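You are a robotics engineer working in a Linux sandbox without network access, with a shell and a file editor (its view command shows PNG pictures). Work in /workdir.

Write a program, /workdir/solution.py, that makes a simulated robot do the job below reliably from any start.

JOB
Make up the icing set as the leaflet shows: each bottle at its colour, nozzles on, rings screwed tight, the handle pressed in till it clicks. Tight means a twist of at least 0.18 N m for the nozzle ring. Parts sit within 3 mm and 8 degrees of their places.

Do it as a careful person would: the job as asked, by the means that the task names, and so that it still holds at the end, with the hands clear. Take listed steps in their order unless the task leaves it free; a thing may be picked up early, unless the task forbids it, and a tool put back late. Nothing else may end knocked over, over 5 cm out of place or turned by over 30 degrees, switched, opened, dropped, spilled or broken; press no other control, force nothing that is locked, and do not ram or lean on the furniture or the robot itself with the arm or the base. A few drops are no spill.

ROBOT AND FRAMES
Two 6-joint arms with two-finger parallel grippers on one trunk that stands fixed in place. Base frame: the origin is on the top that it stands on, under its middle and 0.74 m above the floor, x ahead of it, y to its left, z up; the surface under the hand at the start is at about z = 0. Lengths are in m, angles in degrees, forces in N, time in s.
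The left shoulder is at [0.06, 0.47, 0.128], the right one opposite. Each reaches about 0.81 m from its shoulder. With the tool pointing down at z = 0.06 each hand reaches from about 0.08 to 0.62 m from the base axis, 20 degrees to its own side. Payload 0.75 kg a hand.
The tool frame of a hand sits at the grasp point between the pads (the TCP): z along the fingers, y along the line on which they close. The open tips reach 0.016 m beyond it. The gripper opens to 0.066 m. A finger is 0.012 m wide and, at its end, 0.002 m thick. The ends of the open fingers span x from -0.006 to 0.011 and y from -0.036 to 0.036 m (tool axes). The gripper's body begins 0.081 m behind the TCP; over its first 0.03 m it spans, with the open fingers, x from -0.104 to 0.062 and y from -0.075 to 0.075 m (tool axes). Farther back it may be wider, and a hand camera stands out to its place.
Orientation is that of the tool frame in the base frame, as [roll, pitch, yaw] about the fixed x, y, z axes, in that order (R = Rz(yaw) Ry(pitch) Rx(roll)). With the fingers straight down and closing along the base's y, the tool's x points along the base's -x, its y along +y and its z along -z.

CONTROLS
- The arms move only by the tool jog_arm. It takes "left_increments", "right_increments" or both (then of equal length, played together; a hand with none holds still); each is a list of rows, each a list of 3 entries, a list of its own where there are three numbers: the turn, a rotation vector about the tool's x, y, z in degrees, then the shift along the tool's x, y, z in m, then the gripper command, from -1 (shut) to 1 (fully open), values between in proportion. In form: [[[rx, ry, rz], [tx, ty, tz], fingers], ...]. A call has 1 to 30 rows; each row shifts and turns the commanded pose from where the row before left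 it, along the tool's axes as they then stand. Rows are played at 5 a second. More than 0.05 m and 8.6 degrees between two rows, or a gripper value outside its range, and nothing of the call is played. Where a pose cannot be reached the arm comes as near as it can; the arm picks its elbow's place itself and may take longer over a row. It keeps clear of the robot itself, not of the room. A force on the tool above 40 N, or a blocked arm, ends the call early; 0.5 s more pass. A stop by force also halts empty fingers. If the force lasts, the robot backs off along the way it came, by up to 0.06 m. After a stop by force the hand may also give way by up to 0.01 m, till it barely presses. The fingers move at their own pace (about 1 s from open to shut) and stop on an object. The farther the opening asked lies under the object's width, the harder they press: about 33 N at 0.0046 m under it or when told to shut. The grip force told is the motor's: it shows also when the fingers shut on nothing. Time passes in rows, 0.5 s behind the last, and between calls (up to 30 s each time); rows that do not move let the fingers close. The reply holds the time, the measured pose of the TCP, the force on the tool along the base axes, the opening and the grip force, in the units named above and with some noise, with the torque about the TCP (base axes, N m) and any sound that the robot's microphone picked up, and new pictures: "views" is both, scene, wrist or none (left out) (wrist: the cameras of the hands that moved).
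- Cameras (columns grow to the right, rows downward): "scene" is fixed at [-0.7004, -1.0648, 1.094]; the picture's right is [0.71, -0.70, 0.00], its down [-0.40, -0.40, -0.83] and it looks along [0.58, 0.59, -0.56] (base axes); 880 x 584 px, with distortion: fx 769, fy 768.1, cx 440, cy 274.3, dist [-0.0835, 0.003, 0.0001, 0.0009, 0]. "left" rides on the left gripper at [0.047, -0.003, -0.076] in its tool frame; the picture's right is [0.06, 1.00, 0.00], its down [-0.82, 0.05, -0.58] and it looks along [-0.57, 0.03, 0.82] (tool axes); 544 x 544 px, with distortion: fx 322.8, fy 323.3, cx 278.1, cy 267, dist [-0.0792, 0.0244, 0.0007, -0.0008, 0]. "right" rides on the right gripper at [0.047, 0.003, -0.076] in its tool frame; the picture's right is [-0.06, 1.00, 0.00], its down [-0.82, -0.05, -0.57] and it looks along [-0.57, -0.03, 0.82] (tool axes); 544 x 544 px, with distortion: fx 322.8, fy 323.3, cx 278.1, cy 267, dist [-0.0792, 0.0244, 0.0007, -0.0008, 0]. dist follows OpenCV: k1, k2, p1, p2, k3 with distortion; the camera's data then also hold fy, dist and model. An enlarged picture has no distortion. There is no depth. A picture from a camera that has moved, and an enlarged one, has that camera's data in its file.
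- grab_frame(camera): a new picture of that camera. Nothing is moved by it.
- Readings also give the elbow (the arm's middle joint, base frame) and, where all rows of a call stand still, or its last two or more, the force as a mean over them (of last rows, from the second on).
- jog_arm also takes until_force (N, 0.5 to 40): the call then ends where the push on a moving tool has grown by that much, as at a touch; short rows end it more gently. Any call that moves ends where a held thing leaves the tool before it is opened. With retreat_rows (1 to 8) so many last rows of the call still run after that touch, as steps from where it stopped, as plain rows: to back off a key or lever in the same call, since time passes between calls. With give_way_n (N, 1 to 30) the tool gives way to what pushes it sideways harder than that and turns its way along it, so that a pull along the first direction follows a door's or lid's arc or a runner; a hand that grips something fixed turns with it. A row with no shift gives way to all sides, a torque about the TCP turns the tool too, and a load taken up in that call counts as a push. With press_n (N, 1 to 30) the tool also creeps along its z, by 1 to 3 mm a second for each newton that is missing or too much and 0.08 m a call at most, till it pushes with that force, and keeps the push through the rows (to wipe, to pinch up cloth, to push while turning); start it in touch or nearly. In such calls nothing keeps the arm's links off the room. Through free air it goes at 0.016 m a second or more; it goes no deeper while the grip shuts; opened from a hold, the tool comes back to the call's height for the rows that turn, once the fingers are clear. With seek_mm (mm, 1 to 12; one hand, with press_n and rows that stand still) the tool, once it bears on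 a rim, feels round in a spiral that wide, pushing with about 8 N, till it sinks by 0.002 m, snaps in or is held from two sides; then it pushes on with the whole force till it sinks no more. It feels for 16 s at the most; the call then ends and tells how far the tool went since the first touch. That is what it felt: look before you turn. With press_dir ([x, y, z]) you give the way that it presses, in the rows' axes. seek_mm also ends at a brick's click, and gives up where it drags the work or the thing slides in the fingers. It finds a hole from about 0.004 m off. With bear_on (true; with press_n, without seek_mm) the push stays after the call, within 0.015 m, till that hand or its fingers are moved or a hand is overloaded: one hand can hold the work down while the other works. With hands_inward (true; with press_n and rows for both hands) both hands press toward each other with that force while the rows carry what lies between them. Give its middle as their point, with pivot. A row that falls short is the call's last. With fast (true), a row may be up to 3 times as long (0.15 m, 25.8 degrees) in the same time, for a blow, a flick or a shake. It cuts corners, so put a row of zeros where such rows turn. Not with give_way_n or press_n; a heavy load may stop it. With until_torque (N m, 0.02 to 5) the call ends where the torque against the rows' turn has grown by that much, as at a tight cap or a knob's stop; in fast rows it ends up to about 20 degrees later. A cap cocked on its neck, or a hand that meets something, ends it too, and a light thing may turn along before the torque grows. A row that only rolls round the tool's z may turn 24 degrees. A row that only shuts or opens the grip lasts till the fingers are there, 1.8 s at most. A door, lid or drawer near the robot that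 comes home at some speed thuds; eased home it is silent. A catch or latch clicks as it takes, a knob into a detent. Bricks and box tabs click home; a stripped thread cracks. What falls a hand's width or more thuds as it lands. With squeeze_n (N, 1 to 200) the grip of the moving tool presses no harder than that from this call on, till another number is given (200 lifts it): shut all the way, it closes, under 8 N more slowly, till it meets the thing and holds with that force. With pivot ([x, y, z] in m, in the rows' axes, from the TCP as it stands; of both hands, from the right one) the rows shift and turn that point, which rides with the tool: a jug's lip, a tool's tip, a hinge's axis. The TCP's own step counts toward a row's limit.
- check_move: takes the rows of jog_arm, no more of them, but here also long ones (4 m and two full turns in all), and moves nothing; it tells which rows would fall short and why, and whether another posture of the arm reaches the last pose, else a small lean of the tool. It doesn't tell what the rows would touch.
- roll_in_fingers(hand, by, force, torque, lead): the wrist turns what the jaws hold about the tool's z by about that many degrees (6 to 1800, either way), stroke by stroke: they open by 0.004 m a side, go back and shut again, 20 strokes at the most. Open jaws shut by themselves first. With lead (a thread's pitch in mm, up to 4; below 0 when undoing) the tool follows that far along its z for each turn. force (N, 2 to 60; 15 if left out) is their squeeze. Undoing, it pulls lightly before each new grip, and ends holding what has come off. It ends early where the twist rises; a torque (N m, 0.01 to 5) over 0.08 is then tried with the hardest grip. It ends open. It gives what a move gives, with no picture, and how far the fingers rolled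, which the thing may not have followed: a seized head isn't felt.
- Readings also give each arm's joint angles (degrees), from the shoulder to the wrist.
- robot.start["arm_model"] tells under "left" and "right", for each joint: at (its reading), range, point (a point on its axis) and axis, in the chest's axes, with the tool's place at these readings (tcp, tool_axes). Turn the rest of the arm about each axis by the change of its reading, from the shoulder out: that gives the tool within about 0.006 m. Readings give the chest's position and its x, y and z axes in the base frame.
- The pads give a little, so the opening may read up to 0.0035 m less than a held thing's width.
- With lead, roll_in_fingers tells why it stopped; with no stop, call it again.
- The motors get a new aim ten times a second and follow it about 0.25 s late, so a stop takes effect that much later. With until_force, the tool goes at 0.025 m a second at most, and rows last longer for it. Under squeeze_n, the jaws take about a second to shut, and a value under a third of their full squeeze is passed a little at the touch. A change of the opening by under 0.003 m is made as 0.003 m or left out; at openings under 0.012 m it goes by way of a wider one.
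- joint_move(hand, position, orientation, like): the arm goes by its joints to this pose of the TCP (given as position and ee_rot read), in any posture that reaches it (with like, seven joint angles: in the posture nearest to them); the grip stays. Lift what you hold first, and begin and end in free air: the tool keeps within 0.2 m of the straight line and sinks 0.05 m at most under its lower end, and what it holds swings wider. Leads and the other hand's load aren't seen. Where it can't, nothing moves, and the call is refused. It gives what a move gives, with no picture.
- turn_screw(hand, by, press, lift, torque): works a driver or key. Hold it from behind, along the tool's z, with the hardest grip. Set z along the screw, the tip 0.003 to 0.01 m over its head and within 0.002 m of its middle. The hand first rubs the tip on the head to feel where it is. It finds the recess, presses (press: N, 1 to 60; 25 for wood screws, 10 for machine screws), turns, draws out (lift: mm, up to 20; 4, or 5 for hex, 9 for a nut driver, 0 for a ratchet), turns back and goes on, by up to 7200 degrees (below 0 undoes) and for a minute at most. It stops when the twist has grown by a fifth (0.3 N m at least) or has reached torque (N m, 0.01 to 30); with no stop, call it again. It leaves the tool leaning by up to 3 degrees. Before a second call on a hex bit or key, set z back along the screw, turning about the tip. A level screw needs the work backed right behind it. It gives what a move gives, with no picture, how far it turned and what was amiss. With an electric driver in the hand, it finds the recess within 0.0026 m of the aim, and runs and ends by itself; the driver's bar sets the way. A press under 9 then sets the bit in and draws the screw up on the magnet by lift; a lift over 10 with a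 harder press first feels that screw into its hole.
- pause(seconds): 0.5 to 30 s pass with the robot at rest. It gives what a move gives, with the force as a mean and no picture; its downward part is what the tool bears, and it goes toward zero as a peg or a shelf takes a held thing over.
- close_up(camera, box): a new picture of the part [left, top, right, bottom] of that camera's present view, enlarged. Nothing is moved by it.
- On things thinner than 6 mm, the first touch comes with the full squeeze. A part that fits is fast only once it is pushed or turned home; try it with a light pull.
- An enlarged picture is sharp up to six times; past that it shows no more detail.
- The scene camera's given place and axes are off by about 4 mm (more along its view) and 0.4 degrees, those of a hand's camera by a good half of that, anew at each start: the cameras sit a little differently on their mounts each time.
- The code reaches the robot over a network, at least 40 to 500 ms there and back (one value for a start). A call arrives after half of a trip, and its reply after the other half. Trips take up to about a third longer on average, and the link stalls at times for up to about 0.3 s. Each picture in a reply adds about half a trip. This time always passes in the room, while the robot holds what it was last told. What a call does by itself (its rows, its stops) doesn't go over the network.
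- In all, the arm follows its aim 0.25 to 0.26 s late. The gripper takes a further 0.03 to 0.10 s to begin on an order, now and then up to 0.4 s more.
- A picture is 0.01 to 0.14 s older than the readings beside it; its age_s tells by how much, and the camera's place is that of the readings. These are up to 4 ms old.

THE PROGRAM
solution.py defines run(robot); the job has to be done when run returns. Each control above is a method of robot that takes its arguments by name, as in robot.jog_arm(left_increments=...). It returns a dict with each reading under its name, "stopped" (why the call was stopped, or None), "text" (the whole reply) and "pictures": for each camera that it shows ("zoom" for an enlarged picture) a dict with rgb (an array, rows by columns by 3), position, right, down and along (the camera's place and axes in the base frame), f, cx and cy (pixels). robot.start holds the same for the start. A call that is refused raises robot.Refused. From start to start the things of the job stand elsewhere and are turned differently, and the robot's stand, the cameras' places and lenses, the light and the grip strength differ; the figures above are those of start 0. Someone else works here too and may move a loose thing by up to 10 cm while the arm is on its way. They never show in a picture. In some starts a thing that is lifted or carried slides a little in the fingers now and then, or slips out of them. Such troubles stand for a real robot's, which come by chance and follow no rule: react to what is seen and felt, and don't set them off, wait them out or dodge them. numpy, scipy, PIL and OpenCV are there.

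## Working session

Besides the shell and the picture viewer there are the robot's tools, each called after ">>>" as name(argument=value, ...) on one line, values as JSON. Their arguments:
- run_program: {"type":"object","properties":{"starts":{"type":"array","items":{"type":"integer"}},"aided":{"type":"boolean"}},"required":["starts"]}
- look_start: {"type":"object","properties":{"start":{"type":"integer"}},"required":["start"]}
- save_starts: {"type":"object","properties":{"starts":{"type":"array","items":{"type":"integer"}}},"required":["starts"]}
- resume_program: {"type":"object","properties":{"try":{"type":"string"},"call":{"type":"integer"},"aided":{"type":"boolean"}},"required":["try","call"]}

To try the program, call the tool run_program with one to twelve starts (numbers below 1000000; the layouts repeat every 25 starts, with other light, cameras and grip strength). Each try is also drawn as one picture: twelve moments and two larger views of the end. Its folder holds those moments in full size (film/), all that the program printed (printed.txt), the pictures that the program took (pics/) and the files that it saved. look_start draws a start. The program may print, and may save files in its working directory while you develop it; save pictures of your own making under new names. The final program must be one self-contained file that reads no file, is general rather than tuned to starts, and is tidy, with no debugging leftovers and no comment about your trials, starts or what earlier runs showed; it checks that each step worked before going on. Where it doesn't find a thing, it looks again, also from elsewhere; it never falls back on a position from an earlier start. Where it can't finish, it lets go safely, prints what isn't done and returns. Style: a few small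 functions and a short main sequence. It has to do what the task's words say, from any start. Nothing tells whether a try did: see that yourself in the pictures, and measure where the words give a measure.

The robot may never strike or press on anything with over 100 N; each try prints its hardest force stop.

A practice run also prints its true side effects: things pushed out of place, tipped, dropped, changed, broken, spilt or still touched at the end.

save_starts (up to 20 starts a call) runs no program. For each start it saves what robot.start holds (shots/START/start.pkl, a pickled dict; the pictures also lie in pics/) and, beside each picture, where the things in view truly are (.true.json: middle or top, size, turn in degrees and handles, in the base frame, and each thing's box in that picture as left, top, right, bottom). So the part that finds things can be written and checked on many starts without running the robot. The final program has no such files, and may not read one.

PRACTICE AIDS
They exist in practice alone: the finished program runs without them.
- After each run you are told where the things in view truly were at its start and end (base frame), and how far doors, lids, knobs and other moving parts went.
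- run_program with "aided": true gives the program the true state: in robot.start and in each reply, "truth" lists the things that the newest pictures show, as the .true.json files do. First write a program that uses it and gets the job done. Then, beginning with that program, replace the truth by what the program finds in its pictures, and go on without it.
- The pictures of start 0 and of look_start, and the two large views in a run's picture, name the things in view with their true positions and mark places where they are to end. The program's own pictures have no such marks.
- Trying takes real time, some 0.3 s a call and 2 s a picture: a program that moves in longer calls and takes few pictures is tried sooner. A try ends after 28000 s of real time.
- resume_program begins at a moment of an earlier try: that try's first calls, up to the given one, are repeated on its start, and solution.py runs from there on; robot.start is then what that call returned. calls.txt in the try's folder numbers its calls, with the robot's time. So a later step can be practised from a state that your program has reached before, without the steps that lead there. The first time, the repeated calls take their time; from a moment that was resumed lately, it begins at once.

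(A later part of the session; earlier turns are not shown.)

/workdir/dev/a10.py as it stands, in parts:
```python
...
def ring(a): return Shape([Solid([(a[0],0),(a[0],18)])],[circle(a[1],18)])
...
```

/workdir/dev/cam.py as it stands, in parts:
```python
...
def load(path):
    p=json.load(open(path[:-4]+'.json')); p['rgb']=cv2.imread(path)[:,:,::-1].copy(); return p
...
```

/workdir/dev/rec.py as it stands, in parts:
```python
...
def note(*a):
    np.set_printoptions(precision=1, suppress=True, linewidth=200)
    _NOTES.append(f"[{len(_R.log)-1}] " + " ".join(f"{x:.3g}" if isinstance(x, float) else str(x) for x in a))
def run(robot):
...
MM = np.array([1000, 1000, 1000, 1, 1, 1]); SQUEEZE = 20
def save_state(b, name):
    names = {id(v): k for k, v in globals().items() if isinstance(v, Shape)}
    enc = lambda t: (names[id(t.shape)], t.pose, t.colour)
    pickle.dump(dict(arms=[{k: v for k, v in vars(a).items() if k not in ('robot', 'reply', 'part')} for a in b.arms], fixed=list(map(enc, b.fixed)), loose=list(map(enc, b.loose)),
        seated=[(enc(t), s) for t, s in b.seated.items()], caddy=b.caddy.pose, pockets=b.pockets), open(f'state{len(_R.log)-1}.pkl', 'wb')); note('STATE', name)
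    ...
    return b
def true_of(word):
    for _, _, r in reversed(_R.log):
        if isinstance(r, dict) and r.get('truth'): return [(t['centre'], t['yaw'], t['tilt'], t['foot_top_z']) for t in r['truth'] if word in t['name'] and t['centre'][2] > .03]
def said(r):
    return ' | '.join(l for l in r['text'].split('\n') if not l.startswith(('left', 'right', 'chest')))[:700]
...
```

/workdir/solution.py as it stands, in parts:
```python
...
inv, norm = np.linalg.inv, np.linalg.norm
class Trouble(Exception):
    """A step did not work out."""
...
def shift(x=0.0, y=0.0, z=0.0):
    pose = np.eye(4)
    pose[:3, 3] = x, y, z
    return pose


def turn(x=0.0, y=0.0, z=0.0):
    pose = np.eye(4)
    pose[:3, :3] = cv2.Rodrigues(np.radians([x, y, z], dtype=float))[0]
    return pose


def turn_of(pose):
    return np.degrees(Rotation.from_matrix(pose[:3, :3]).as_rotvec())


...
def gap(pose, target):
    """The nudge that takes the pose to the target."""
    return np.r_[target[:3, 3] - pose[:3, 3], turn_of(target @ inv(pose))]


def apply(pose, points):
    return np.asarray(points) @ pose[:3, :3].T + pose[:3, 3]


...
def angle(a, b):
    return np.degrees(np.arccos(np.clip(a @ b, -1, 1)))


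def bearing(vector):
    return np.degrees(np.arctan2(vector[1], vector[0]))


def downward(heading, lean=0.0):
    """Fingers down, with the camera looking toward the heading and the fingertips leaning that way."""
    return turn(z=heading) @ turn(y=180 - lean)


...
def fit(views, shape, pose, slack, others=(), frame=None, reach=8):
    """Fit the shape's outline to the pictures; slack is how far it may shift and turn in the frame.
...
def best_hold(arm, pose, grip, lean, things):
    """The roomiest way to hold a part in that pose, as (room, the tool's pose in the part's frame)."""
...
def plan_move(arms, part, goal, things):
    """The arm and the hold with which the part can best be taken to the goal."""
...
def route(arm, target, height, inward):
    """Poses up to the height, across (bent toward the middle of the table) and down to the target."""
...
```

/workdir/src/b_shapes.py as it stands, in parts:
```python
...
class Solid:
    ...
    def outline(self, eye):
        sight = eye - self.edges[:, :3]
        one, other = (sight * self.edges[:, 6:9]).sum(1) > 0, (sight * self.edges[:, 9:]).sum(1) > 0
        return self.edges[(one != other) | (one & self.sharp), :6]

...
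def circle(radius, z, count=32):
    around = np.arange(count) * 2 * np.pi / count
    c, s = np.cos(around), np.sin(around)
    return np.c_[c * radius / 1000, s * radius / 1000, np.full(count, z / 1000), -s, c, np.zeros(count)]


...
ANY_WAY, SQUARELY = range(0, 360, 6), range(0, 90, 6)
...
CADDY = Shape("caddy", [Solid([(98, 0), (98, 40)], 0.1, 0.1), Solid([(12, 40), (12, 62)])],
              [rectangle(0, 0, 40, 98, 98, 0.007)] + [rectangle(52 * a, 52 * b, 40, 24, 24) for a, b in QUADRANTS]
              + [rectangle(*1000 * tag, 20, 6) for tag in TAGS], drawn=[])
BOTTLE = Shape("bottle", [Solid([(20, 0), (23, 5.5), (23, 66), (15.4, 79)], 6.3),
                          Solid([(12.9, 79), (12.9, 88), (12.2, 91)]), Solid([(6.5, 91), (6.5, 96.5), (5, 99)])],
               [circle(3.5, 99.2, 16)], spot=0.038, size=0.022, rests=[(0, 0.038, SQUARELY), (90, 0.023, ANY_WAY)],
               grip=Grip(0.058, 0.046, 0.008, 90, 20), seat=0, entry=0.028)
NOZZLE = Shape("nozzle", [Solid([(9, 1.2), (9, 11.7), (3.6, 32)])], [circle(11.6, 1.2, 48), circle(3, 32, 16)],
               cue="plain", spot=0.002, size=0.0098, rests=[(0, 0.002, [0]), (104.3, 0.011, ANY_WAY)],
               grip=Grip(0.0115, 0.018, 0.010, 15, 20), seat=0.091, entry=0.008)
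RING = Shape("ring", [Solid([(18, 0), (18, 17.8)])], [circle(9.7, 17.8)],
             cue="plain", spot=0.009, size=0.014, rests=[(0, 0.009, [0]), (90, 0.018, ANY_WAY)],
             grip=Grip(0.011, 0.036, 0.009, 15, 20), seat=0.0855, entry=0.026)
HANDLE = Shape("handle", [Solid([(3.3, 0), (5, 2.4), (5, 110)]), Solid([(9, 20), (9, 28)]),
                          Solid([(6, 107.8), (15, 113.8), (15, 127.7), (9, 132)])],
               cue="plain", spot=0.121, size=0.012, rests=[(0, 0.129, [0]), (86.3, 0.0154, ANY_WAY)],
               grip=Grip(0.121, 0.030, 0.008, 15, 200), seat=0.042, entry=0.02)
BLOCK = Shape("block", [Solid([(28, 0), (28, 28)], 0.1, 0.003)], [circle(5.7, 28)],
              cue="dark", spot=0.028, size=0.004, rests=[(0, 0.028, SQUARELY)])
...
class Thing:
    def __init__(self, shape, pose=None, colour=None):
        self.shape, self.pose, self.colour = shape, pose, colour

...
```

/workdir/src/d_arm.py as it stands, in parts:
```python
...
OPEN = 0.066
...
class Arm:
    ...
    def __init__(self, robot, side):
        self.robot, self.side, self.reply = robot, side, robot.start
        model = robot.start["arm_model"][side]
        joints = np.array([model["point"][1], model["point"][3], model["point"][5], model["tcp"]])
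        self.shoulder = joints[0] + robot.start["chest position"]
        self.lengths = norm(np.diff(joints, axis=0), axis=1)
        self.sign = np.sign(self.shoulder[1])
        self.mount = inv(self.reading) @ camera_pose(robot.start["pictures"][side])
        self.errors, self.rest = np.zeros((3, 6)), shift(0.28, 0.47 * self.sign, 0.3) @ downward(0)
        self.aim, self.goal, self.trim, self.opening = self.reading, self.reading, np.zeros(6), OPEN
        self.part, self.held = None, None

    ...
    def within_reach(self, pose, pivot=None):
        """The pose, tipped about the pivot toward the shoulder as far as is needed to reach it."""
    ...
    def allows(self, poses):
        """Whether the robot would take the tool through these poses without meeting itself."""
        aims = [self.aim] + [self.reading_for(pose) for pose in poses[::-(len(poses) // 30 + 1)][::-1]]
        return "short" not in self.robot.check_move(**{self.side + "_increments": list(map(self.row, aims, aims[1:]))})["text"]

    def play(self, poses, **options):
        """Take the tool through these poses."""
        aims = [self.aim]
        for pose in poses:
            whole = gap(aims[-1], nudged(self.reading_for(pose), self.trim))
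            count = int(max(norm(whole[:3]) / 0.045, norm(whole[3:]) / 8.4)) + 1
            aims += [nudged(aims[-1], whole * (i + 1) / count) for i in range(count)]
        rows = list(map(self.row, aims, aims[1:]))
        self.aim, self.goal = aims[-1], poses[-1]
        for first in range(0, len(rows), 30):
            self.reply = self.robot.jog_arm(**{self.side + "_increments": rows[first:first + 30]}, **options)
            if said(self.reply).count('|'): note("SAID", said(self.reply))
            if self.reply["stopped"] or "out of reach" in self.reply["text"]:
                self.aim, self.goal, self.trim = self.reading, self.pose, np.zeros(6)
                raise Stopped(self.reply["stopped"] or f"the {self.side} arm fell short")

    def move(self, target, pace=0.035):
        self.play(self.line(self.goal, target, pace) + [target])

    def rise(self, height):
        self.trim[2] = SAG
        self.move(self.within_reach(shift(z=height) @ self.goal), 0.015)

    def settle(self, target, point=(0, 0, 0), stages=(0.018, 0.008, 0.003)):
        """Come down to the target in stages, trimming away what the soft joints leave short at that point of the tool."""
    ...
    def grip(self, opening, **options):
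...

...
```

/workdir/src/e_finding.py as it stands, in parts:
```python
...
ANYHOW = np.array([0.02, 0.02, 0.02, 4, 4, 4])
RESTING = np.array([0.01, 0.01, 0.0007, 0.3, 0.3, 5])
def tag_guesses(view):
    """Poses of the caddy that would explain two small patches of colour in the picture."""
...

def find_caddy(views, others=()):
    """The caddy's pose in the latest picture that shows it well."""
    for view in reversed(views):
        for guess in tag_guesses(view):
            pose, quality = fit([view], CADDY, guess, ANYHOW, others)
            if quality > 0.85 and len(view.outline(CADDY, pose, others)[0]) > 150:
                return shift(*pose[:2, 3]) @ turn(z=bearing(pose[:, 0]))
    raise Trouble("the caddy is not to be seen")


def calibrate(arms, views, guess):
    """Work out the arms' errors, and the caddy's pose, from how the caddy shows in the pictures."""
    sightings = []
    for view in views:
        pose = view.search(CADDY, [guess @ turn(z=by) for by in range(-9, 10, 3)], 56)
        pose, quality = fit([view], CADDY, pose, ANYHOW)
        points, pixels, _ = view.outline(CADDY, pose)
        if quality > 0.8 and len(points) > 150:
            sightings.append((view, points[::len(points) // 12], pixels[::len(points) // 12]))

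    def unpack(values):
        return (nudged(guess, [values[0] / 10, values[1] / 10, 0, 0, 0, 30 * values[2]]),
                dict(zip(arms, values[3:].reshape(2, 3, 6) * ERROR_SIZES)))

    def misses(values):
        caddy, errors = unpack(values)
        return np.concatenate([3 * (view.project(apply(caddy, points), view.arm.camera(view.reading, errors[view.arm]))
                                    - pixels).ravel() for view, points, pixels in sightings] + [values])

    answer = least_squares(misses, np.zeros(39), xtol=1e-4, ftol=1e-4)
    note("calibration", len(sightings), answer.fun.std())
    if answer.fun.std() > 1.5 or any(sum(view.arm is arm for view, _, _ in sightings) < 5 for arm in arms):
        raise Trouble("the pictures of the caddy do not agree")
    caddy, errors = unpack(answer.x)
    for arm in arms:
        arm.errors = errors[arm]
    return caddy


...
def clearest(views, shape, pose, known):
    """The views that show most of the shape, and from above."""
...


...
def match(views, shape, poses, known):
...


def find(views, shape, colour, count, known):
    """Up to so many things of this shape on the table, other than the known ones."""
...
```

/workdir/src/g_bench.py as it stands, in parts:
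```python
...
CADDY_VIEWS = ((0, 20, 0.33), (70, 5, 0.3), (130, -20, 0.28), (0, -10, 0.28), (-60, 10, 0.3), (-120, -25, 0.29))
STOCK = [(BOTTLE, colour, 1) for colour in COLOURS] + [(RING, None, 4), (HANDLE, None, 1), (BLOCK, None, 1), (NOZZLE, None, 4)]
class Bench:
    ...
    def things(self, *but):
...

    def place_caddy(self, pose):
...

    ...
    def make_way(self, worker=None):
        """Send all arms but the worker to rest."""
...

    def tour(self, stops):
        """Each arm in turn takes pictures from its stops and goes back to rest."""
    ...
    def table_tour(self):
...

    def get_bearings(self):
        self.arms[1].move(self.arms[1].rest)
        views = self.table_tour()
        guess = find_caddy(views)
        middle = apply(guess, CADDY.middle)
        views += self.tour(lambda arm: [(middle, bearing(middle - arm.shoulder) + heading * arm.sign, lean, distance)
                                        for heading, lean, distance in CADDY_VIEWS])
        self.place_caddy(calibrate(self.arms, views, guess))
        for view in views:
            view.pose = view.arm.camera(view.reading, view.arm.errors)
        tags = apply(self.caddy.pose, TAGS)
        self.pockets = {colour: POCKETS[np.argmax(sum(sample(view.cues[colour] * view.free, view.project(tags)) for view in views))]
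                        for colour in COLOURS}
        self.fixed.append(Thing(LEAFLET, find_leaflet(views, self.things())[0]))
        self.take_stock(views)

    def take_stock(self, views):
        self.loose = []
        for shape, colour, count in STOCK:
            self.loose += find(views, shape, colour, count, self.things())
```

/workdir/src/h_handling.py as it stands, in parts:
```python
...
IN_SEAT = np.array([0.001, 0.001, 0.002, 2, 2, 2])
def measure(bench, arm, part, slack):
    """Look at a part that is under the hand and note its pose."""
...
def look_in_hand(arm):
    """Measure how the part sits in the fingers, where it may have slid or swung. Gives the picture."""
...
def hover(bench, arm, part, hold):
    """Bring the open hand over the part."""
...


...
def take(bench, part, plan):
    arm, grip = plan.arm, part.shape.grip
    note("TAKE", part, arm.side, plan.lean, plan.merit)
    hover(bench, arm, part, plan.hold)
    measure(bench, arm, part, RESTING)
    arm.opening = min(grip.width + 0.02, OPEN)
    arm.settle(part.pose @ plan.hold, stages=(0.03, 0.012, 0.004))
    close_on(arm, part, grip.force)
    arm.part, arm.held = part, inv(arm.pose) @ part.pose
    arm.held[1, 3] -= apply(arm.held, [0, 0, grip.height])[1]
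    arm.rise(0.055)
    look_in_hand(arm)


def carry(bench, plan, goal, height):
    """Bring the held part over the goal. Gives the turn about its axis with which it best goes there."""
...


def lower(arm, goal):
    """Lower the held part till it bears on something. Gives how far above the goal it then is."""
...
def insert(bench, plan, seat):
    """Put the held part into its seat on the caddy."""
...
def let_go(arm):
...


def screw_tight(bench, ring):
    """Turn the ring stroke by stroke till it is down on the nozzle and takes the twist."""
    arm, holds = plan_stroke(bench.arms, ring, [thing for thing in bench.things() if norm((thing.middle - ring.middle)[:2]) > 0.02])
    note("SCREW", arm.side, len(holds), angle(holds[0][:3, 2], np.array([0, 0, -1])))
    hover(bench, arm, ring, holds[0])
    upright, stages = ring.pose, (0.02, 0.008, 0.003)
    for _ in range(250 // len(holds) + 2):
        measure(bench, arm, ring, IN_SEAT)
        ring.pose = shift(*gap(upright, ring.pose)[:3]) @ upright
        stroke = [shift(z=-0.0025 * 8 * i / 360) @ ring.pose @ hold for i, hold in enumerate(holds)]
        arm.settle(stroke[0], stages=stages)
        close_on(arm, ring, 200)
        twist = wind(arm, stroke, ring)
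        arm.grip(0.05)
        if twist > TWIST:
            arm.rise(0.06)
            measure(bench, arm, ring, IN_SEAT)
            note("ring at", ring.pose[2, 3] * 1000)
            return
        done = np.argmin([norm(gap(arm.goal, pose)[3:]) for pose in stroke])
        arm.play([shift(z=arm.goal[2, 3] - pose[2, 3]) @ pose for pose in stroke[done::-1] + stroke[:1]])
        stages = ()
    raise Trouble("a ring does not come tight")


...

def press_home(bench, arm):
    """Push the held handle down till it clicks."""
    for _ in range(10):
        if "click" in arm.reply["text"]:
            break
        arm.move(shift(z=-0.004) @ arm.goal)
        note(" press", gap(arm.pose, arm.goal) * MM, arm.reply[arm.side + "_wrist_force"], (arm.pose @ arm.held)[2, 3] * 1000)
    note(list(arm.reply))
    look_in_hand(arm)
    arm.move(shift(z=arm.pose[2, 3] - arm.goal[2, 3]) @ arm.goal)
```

View /tmp/m.png

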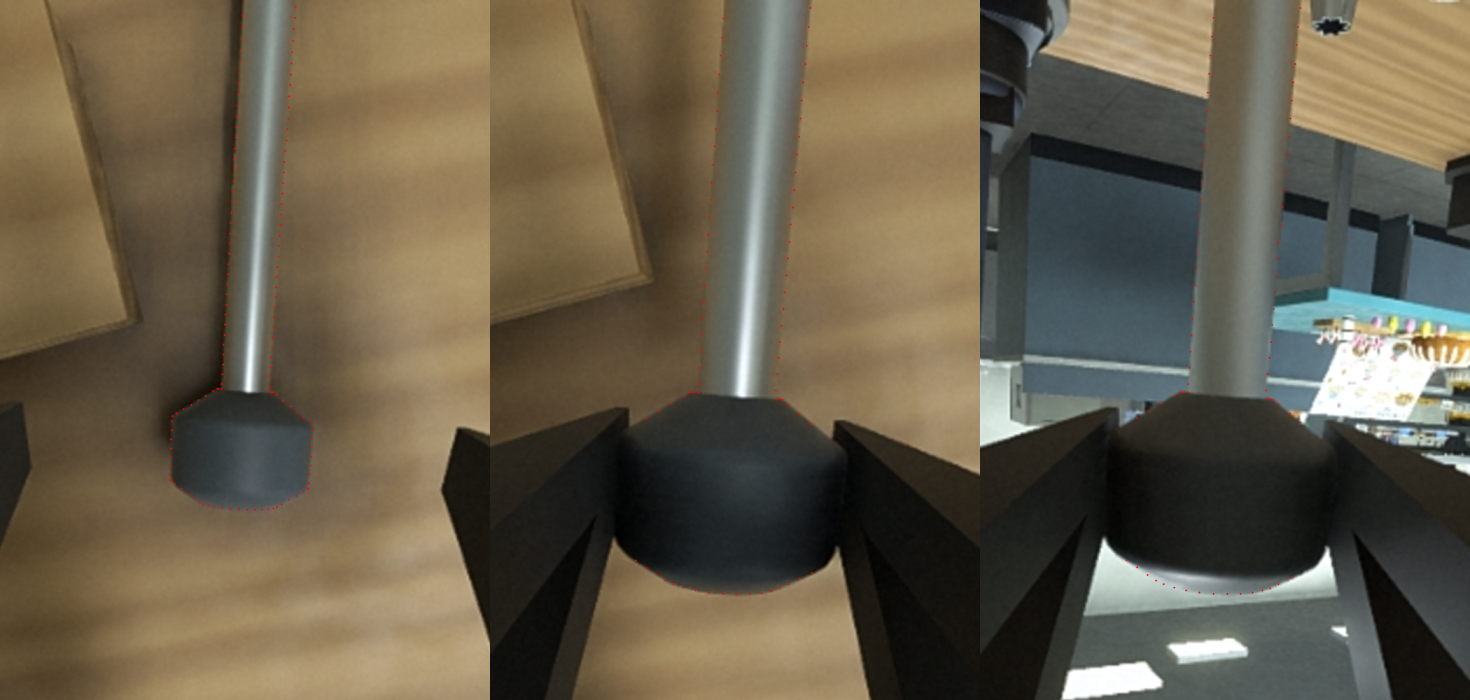

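```bash
cd /workdir && python3 - <<'E'
s=open('src/b_shapes.py').read()
s=s.replace("[(3.3, 0), (5, 2.4), (5, 110)]","[(3.5, 0), (5, 2.4), (5, 110)]").replace("[(6, 107.8), (15, 113.8), (15, 127.7), (9, 132)]","[(6, 108.2), (15, 114.3), (15, 127.6), (9, 132)]")
s=s.replace("seat=0.042, entry=0.02","seat=0.0435, entry=0.019")
open('src/b_shapes.py','w').write(s)

s=open('src/d_arm.py').read()
s=s.replace("self.part, self.held = None, None","self.part, self.held, self.heard = None, None, \"\"")
s=s.replace("            if said(self.reply)","            self.heard += str(self.reply.get(\"heard\", \"\"))\n            if said(self.reply)")
open('src/d_arm.py','w').write(s)

s=open('src/e_finding.py').read()
a=s.index("def find_caddy"); b=s.index("def calibrate")
s=s[:a]+'''def find_caddy(views, seated):
    """The caddy's pose in the latest picture that shows it well."""
    for view in reversed(views):
        for guess in tag_guesses(view):
            others = [Thing(part.shape, guess @ seat) for part, seat in seated.items()]
            pose, quality = fit([view], CADDY, guess, ANYHOW, others)
            if quality > 0.85 and len(view.outline(CADDY, pose, others)[0]) > 150:
                return shift(*pose[:2, 3]) @ turn(z=bearing(pose[:, 0]))
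    raise Trouble("the caddy is not to be seen")


'''+s[b:]
open('src/e_finding.py','w').write(s)

s=open('src/g_bench.py').read()
s=s.replace("guess = find_caddy(views)","guess = find_caddy(views, {})")
a=s.index("    def take_stock")
s=s[:a]+'''    def survey(self):
        """Look over the whole table anew."""
        views = self.table_tour() + self.caddy_tour(self.caddy.pose, CADDY_VIEWS[::3])
        best = clearest(views, CADDY, self.caddy.pose, self.seated)
        pose, quality = fit(best, CADDY, self.caddy.pose, RESTING, self.seated)
        note("SURVEY caddy", quality, gap(self.caddy.pose, pose) * MM)
        if quality < 0.5:
            pose = find_caddy(views, self.seated)
            pose = pose @ turn(z=180 * (pose[:, 0] @ self.caddy.pose[:, 0] < 0))
        self.place_caddy(pose)
        for part in list(self.seated):
            others = [self.caddy] + [other for other in self.seated if other is not part]
            pose, quality = fit(clearest(views, part.shape, part.pose, others), part.shape, part.pose, IN_SEAT, others, reach=4)
            note("  seat", part, quality, gap(part.pose, pose) * MM)
            if quality < 0.4 or not in_place(pose, part.pose):
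                del self.seated[part]
        self.take_stock(views)

    def take_stock(self, views):
        self.loose = []
        for shape, colour, count in STOCK:
            count -= sum((part.shape, part.colour) == (shape, colour) for part in self.seated)
            self.loose += find(views, shape, colour, count, self.things()) if count else []
        for handle in self.parts(HANDLE):
            if handle.pose[2, 2] > 0.9:
                self.loose = [thing for thing in self.loose if thing.shape is not BLOCK]
                poses = [shift(*handle.pose[:2, 3]) @ turn(z=by) for by in SQUARELY]
                self.loose.append(Thing(BLOCK, match(views, BLOCK, poses, self.things())[0]))
        note("STOCK", [(str(t), (t.middle * 1000).round().tolist(), round(angle(t.pose[:3, 2], np.array([0, 0, 1])))) for t in self.loose])

    def parts(self, shape):
        return [thing for thing in self.loose if thing.shape is shape]

    def open_seats(self, shape):
        """The seats for parts of this shape that are still empty, each with the colour that belongs there."""
        seats = [(None, np.eye(4))] if shape is HANDLE else self.pockets.items()
        return [(colour if shape is BOTTLE else None, seat @ shift(z=shape.seat)) for colour, seat in seats
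                if not any(part.shape is shape and norm((taken - seat)[:2, 3]) < 0.02 for part, taken in self.seated.items())]


def in_place(pose, place):
    return norm(gap(pose, place)[:3]) < 0.003 and angle(pose[:3, 2], place[:3, 2]) < 6


'''
s=s.replace('''        middle = apply(guess, CADDY.middle)
        views += self.tour(lambda arm: [(middle, bearing(middle - arm.shoulder) + heading * arm.sign, lean, distance)
                                        for heading, lean, distance in CADDY_VIEWS])
''','''        views += self.caddy_tour(guess, CADDY_VIEWS)
''').replace('''    def get_bearings(''','''    def caddy_tour(self, pose, stops):
        middle = apply(pose, CADDY.middle)
        return self.tour(lambda arm: [(middle, bearing(middle - arm.shoulder) + heading * arm.sign, lean, distance)
                                      for heading, lean, distance in stops])

    def get_bearings(''')
open('src/g_bench.py','w').write(s)

s=open('src/h_handling.py').read()
a=s.index("def press_home")
s=s[:a]+'''def press_home(bench, handle):
    """Push on the handle's knob with shut fingers till it clicks."""
    arm = min(bench.arms, key=lambda arm: norm(arm.shoulder - handle.middle))
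    hold = shift(z=2 * HANDLE.middle[2] + 0.02) @ turn(*-turn_of(handle.pose)) @ downward(bearing(handle.middle - arm.shoulder))
    hover(bench, arm, handle, hold)
    measure(bench, arm, handle, IN_SEAT)
    top = apply(handle.pose, 2 * HANDLE.middle)
    arm.grip(0, squeeze_n=200)
    arm.settle(arm.within_reach(shift(*top) @ downward(bearing(top - arm.shoulder)) @ shift(z=-0.02), top), stages=(0.008, 0.003))
    with suppress(Stopped):
        for _ in range(20):
            if any("snap" in each.heard or "click" in each.heard for each in bench.arms):
                handle.fast = True
                break
            arm.trim += gap(arm.pose, arm.goal) * [1, 1, 0, 1, 1, 1] - [0, 0, 0.004, 0, 0, 0]
            arm.move(arm.goal)
            note(" press", gap(arm.pose, arm.goal) * MM, arm.trim * MM, arm.reply[arm.side + "_wrist_force"])
    arm.trim = np.zeros(6)
    arm.move(arm.goal)
    arm.rise(0.05)
    arm.grip(OPEN)
    measure(bench, arm, handle, IN_SEAT)
    if not handle.fast:
        raise Trouble("the handle does not click")


def spare_places(bench, part):
    """Poses in which the part could rest on free parts of the table, the most upright first."""
    spots = sorted(product((0.2, 0.28, 0.36, 0.44), np.arange(-0.5, 0.51, 0.05)), key=lambda spot: abs(spot[1]))
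    around = circle(1000 * part.shape.radius + 25, 10)[:, :3]
    around = np.r_[around, around * [0.5, 0.5, 1]]
    spots = [spot for spot in spots if all(thing.distance(around + [*spot, 0]) > 0.015 for thing in bench.things(part))]
    return [shift(*spot, level) @ turn(z=by) @ turn(y=tilt) @ shift(z=-part.shape.spot)
            for tilt, level, _ in part.shape.rests[part.shape is HANDLE:2] for spot in spots for by in range(0, 360 if tilt else 90, 45)]


def set_down(bench, plan):
    """Put the held part on a free part of the table."""
    arm, part = plan.arm, plan.arm.part
    for goal in spare_places(bench, part):
        merit, hold = best_hold(arm, goal, part.shape.grip, plan.lean, bench.things(part))
        if merit > 0.002 and arm.allows(route(arm, goal @ hold, 0.2, 0.1)):
            note("SET DOWN", goal[:3, 3] * 1000, goal[2, 2])
            goal = goal @ carry(bench, plan, goal, 0.05)
            with suppress(Trouble):
                look_in_hand(arm)
            arm.settle(shift(z=0.005) @ goal @ inv(arm.held))
            lower(arm, goal)
            return


# ---------------------------------------------------------------- the job

def seat_next(bench, shape):
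    """Fill the empty seat that is hardest to get at, and check that the part sits in it."""
    options = []
    for colour, seat in bench.open_seats(shape):
        parts = [part for part in bench.parts(shape) if part.colour == colour]
        if not parts:
            raise Trouble(f"a {Thing(shape, colour=colour)} is not to be seen")
        side = min(bench.arms, key=lambda arm: norm(arm.shoulder - np.mean([part.middle for part in parts], 0)))
        options.append((norm((bench.caddy.pose @ seat)[:3, 3] - side.shoulder), seat, parts))
    _, seat, parts = max(options, key=lambda option: option[0])
    plan, part = max(((plan_move(bench.arms, part, bench.caddy.pose @ seat, bench.things(part)), part) for part in parts),
                     key=lambda option: option[0].merit)
    if not plan.arm:
        raise Trouble(f"there is no way to take the {part}")
    bench.plan = plan
    take(bench, part, plan)
    bench.doubtful = part, seat
    insert(bench, plan, seat)
    let_go(plan.arm)
    measure(bench, plan.arm, part, IN_SEAT)
    note(" placed", gap(bench.caddy.pose @ seat, part.pose)[:3] * 1000)
    if not in_place(part.pose, bench.caddy.pose @ seat):
        raise Trouble(f"the {part} does not sit right")
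    bench.doubtful = None
    bench.loose.remove(part)
    bench.seated[part] = inv(bench.caddy.pose) @ shift(*gap(bench.caddy.pose @ seat, part.pose)[:2]) @ bench.caddy.pose @ seat
    bench.place_caddy(bench.caddy.pose)


def recover(bench):
    """After a step has failed: put down what is held, get clear, and see how things stand."""
    for arm in bench.arms:
        if arm.part and arm.width > 0.008:
            with suppress(Trouble):
                set_down(bench, bench.plan)
        if not np.allclose(arm.goal, arm.rest):
            with suppress(Stopped):
                arm.goal, arm.trim = arm.pose, np.zeros(6)
                let_go(arm)
        arm.opening = OPEN
    bench.make_way()
    if bench.doubtful:
        bench.seated.update([bench.doubtful])
    bench.doubtful = None
    bench.survey()


def steps_left(bench):
    """What is still to do, in the leaflet's order: (words, function, what it works on)."""
    steps = []
    for shape, words, fasten in ((BOTTLE, "", None), (NOZZLE, "", None), (RING, "screw a ring tight", screw_tight),
                                 (HANDLE, "press the handle home", press_home)):
        steps += [(f"put a {Thing(shape, colour=colour)} in its place", seat_next, shape) for colour, _ in bench.open_seats(shape)]
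        steps += [(words, fasten, part) for part in bench.seated if fasten and part.shape is shape and not part.fast]
    return steps


def run(robot):
    bench, troubles = start_bench(robot), 0
    while steps_left(bench) and troubles < 5:
        _, action, subject = steps_left(bench)[0]
        save_state(bench, "")
        try:
            action(bench, subject)
        except Trouble as trouble:
            troubles += 1
            note("TROUBLE", trouble); print(len(_R.log) - 1, trouble)
            recover(bench)
    bench.make_way()
    print("Not done:", [words for words, _, _ in steps_left(bench)])
    for arm in bench.arms: arm.opening = OPEN
    bench.survey()
'''
s=s.replace('''            note("ring at", ring.pose[2, 3] * 1000)
''','''            note("ring at", ring.pose[2, 3] * 1000)
            ring.fast, bench.seated[ring] = True, inv(bench.caddy.pose) @ ring.pose
''')
s=s.replace("    arm.part, arm.held = part, inv(arm.pose) @ part.pose\n","    arm.part, arm.held = part, inv(arm.pose) @ part.pose\n    for each in bench.arms:\n        each.heard = \"\"\n")
open('src/h_handling.py','w').write(s)
s=open('src/b_shapes.py').read()
s=s.replace("self.shape, self.pose, self.colour = shape, pose, colour","self.shape, self.pose, self.colour, self.fast = shape, pose, colour, False")
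open('src/b_shapes.py','w').write(s)
s=open('dev/rec.py').read()
a=s.index("def save_state"); b=s.index("def true_of")
s=s[:a]+'''class _P(pickle.Pickler):
    def persistent_id(s, o):
        if isinstance(o, Shape): return [k for k, v in globals().items() if v is o][0]
        if o is _R: return '_R'
        if isinstance(o, type) and o.__name__ in ('Bench', 'Arm', 'Thing', 'Plan'): return o.__name__
class _U(pickle.Unpickler):
    def persistent_load(s, k): return globals()[k]
def save_state(b, name):
    _R.pause(seconds=.5); _P(open(f'state{len(_R.log)-1+OFFSET}.pkl', 'wb')).dump(b); note('STATE', name, 'cpu', round(_time.process_time()), 'sim', _R.log[-1][2]['time_s'] // 1)
def start_bench(robot):
    if OFFSET: return _U(open(f'/workdir/runs/{RESUME}/state{OFFSET}.pkl', 'rb')).load()
    b = Bench(robot); b.get_bearings(); return b
'''+s[b:]
s=s.replace('f"[{len(_R.log)-1}] "','f"[{len(_R.log)-1+OFFSET}] "')
open('dev/rec.py','w').write(s)
E
cat > dev/build.sh <<'E'
#!/bin/bash
# build.sh [try call]: src parts + recorder -> solution.py  (try, call: resume from that saved state)
cd /workdir; cat src/*.py $X dev/rec.py > solution.py; echo "RESUME, OFFSET = '$1', ${2:-0}" >> solution.py; python3 -m py_compile solution.py
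E
dev/build.sh
```

```text
(no output)
```

>>> run_program(starts=[0,3,4,5], aided=true)

```text
start 0: the program ran to its end; ended at 1378 s after 915 calls; force stops 0; side effects: none; picture: runs/020_start0/film.png
truly, at the start (base frame, m): icing caddy middle [0.335, -0.05, 0.031], turned -13.0 degrees; pink icing bottle middle [0.443, -0.365, 0.049], turned -24.0 degrees; star nozzle middle [0.117, 0.038, 0.016], turned -155.0 degrees; yellow icing bottle middle [0.401, 0.175, 0.049], turned 19.0 degrees; star nozzle middle [0.082, 0.082, 0.016], turned -176.0 degrees; blue icing bottle middle [0.451, -0.266, 0.049], turned 81.0 degrees; star nozzle middle [0.324, 0.129, 0.016], turned -48.0 degrees; green icing bottle middle [0.409, 0.294, 0.049], turned 37.0 degrees; star nozzle middle [0.303, 0.21, 0.016], turned 64.0 degrees; nozzle ring middle [0.162, -0.119, 0.009], turned 58.0 degrees; nozzle ring middle [0.232, -0.288, 0.009], turned -106.0 degrees; nozzle ring middle [0.366, -0.209, 0.009], turned -74.0 degrees; nozzle ring middle [0.183, -0.219, 0.009], turned 116.0 degrees; caddy handle middle [0.125, 0.255, 0.012], turned 32.0 degrees; handle block middle [0.139, 0.215, 0.014], turned -99.0 degrees; icing set leaflet middle [0.614, 0.016, 0.133], turned -94.0 degrees
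truly, at the end (base frame, m): icing caddy middle [0.335, -0.05, 0.031], turned -13.0 degrees; pink icing bottle middle [0.296, 0.012, 0.061], turned 75.0 degrees; star nozzle middle [0.376, -0.114, 0.118], turned -129.0 degrees; yellow icing bottle middle [0.397, -0.011, 0.061], turned 75.0 degrees; star nozzle middle [0.272, -0.089, 0.118], turned -136.0 degrees; blue icing bottle middle [0.273, -0.089, 0.061], turned 165.0 degrees; star nozzle middle [0.296, 0.013, 0.118], turned -66.0 degrees; green icing bottle middle [0.375, -0.113, 0.061], turned -13.0 degrees; star nozzle middle [0.397, -0.011, 0.118], turned 98.0 degrees; nozzle ring middle [0.375, -0.113, 0.099], turned 53.0 degrees; nozzle ring middle [0.296, 0.012, 0.099], turned -101.0 degrees; nozzle ring middle [0.273, -0.089, 0.099], turned -64.0 degrees; nozzle ring middle [0.397, -0.011, 0.099], turned 85.0 degrees; caddy handle middle [0.335, -0.05, 0.108], turned 125.0 degrees; handle block middle [0.139, 0.215, 0.014], turned -99.0 degrees
255 the nozzle is not where it should be
Not done: []
real 2142 cpu 76

start 3: the program ran to its end; ended at 805 s after 445 calls; force stops 0; side effects: none; picture: runs/020_start3/film.png
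truly, at the start (base frame, m): icing caddy middle [0.208, 0.045, 0.031], turned 79.0 degrees; pink icing bottle middle [0.345, -0.269, 0.049], turned 61.0 degrees; star nozzle middle [0.063, 0.154, 0.016], turned 66.0 degrees; yellow icing bottle middle [0.273, 0.213, 0.049], turned 59.0 degrees; star nozzle middle [0.051, 0.285, 0.016], turned -9.0 degrees; blue icing bottle middle [0.363, -0.146, 0.049], turned -53.0 degrees; star nozzle middle [0.139, 0.21, 0.016], turned -49.0 degrees; green icing bottle middle [0.31, 0.344, 0.049], turned -74.0 degrees; star nozzle middle [0.108, 0.257, 0.016], turned 25.0 degrees; nozzle ring middle [0.171, -0.174, 0.009], turned -6.0 degrees; nozzle ring middle [0.045, -0.211, 0.009], turned -95.0 degrees; nozzle ring middle [0.168, -0.114, 0.009], turned 33.0 degrees; nozzle ring middle [0.126, -0.305, 0.009], turned -4.0 degrees; caddy handle middle [0.224, 0.404, 0.074], turned -86.0 degrees; icing set leaflet middle [0.531, 0.112, 0.133], turned -87.0 degrees; handle block middle [0.224, 0.404, 0.014], turned -86.0 degrees
truly, at the end (base frame, m): icing caddy middle [0.208, 0.045, 0.031], turned 79.0 degrees; pink icing bottle middle [0.147, 0.005, 0.061], turned 79.0 degrees; star nozzle middle [0.063, 0.154, 0.016], turned 66.0 degrees; yellow icing bottle middle [0.273, 0.213, 0.049], turned 59.0 degrees; star nozzle middle [0.051, 0.285, 0.016], turned -9.0 degrees; blue icing bottle middle [0.249, -0.015, 0.061], turned -11.0 degrees; star nozzle middle [0.139, 0.21, 0.016], turned -49.0 degrees; green icing bottle middle [0.325, 0.393, 0.023], turned -84.0 degrees; star nozzle middle [0.108, 0.257, 0.016], turned 25.0 degrees; nozzle ring middle [0.171, -0.174, 0.009], turned -6.0 degrees; nozzle ring middle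 [0.045, -0.211, 0.009], turned -95.0 degrees; nozzle ring middle [0.168, -0.114, 0.009], turned 33.0 degrees; nozzle ring middle [0.126, -0.305, 0.009], turned -4.0 degrees; caddy handle middle [0.224, 0.404, 0.074], turned -86.0 degrees; handle block middle [0.224, 0.404, 0.014], turned -86.0 degrees
116 the pink bottle has slipped
242 the green bottle has slipped
299 there is no way to take the green bottle
336 there is no way to take the green bottle
373 there is no way to take the green bottle
Not done: ['put a yellow bottle in its place', 'put a green bottle in its place', 'put a nozzle in its place', 'put a nozzle in its place', 'put a nozzle in its place', 'put a nozzle in its place', 'put a ring in its place', 'put a ring in its place', 'put a ring in its place', 'put a ring in its place', 'put a handle in its place']
real 800 cpu 85

start 4: the program ran to its end; ended at 1367 s after 865 calls; force stops 0; side effects: none; picture: runs/020_start4/film.png
truly, at the start (base frame, m): icing caddy middle [0.331, 0.04, 0.031], turned -86.0 degrees; pink icing bottle middle [0.342, -0.185, 0.049], turned -177.0 degrees; star nozzle middle [0.158, 0.2, 0.016], turned 167.0 degrees; yellow icing bottle middle [0.379, 0.197, 0.049], turned 148.0 degrees; star nozzle middle [0.205, 0.252, 0.016], turned -22.0 degrees; blue icing bottle middle [0.439, -0.183, 0.049], turned 61.0 degrees; star nozzle middle [0.358, 0.261, 0.016], turned -79.0 degrees; green icing bottle middle [0.448, 0.282, 0.049], turned -32.0 degrees; star nozzle middle [0.279, 0.219, 0.016], turned -105.0 degrees; nozzle ring middle [0.15, -0.046, 0.009], turned -112.0 degrees; nozzle ring middle [0.18, -0.247, 0.009], turned 95.0 degrees; nozzle ring middle [0.223, -0.105, 0.009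], turned -85.0 degrees; nozzle ring middle [0.244, -0.222, 0.009], turned -113.0 degrees; caddy handle middle [0.297, 0.336, 0.012], turned 124.0 degrees; handle block middle [0.28, 0.39, 0.014], turned -90.0 degrees; icing set leaflet middle [0.641, 0.089, 0.133], turned -94.0 degrees
truly, at the end (base frame, m): icing caddy middle [0.331, 0.04, 0.031], turned -86.0 degrees; pink icing bottle middle [0.379, 0.095, 0.061], turned -89.0 degrees; star nozzle middle [0.387, -0.009, 0.118], turned 180.0 degrees; yellow icing bottle middle [0.386, -0.009, 0.061], turned 91.0 degrees; star nozzle middle [0.282, -0.016, 0.118], turned -22.0 degrees; blue icing bottle middle [0.275, 0.089, 0.061], turned 91.0 degrees; star nozzle middle [0.275, 0.089, 0.118], turned -144.0 degrees; green icing bottle middle [0.282, -0.015, 0.061], turned -89.0 degrees; star nozzle middle [0.38, 0.095, 0.118], turned -150.0 degrees; nozzle ring middle [0.379, 0.095, 0.099], turned -108.0 degrees; nozzle ring middle [0.282, -0.015, 0.099], turned 89.0 degrees; nozzle ring middle [0.275, 0.089, 0.099], turned -57.0 degrees; nozzle ring middle [0.386, -0.009, 0.099], turned -134.0 degrees; caddy handle middle [0.331, 0.04, 0.108], turned 114.0 degrees; handle block middle [0.28, 0.39, 0.014], turned -90.0 degrees
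331 the nozzle does not sit right
Not done: []
real 2004 cpu 72

start 5: the program ran to its end; ended at 1401 s after 932 calls; force stops 0; side effects: none; picture: runs/020_start5/film.png
truly, at the start (base frame, m): icing caddy middle [0.366, -0.011, 0.031], turned -5.0 degrees; pink icing bottle middle [0.491, -0.323, 0.049], turned -20.0 degrees; star nozzle middle [0.185, 0.139, 0.016], turned 122.0 degrees; yellow icing bottle middle [0.461, 0.146, 0.049], turned -51.0 degrees; star nozzle middle [0.192, 0.239, 0.016], turned 171.0 degrees; blue icing bottle middle [0.448, -0.195, 0.049], turned -169.0 degrees; star nozzle middle [0.336, 0.153, 0.016], turned -175.0 degrees; green icing bottle middle [0.487, 0.248, 0.049], turned -77.0 degrees; star nozzle middle [0.316, 0.195, 0.016], turned 176.0 degrees; nozzle ring middle [0.236, -0.204, 0.009], turned -45.0 degrees; nozzle ring middle [0.17, -0.278, 0.009], turned -102.0 degrees; nozzle ring middle [0.197, -0.128, 0.009], turned -63.0 degrees; nozzle ring middle [0.231, -0.299, 0.009], turned -62.0 degrees; caddy handle middle [0.284, 0.303, 0.074], turned -86.0 degrees; handle block middle [0.284, 0.303, 0.014], turned -86.0 degrees; icing set leaflet middle [0.622, -0.008, 0.133], turned -90.0 degrees
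truly, at the end (base frame, m): icing caddy middle [0.367, -0.011, 0.031], turned -5.0 degrees; pink icing bottle middle [0.32, 0.045, 0.061], turned 85.0 degrees; star nozzle middle [0.413, -0.068, 0.118], turned 78.0 degrees; yellow icing bottle middle [0.423, 0.036, 0.061], turned -8.0 degrees; star nozzle middle [0.422, 0.036, 0.119], turned 176.0 degrees; blue icing bottle middle [0.31, -0.058, 0.061], turned -98.0 degrees; star nozzle middle [0.31, -0.059, 0.118], turned 160.0 degrees; green icing bottle middle [0.414, -0.068, 0.061], turned 173.0 degrees; star nozzle middle [0.321, 0.045, 0.118], turned 173.0 degrees; nozzle ring middle [0.32, 0.045, 0.099], turned -48.0 degrees; nozzle ring middle [0.31, -0.058, 0.099], turned -128.0 degrees; nozzle ring middle [0.423, 0.036, 0.101], turned -107.0 degrees; nozzle ring middle [0.414, -0.068, 0.099], turned -52.0 degrees; caddy handle middle [0.367, -0.011, 0.108], turned -103.0 degrees; handle block middle [0.282, 0.305, 0.014], turned -85.0 degrees
91 the green bottle does not sit right
Not done: []
real 2187 cpu 78
```

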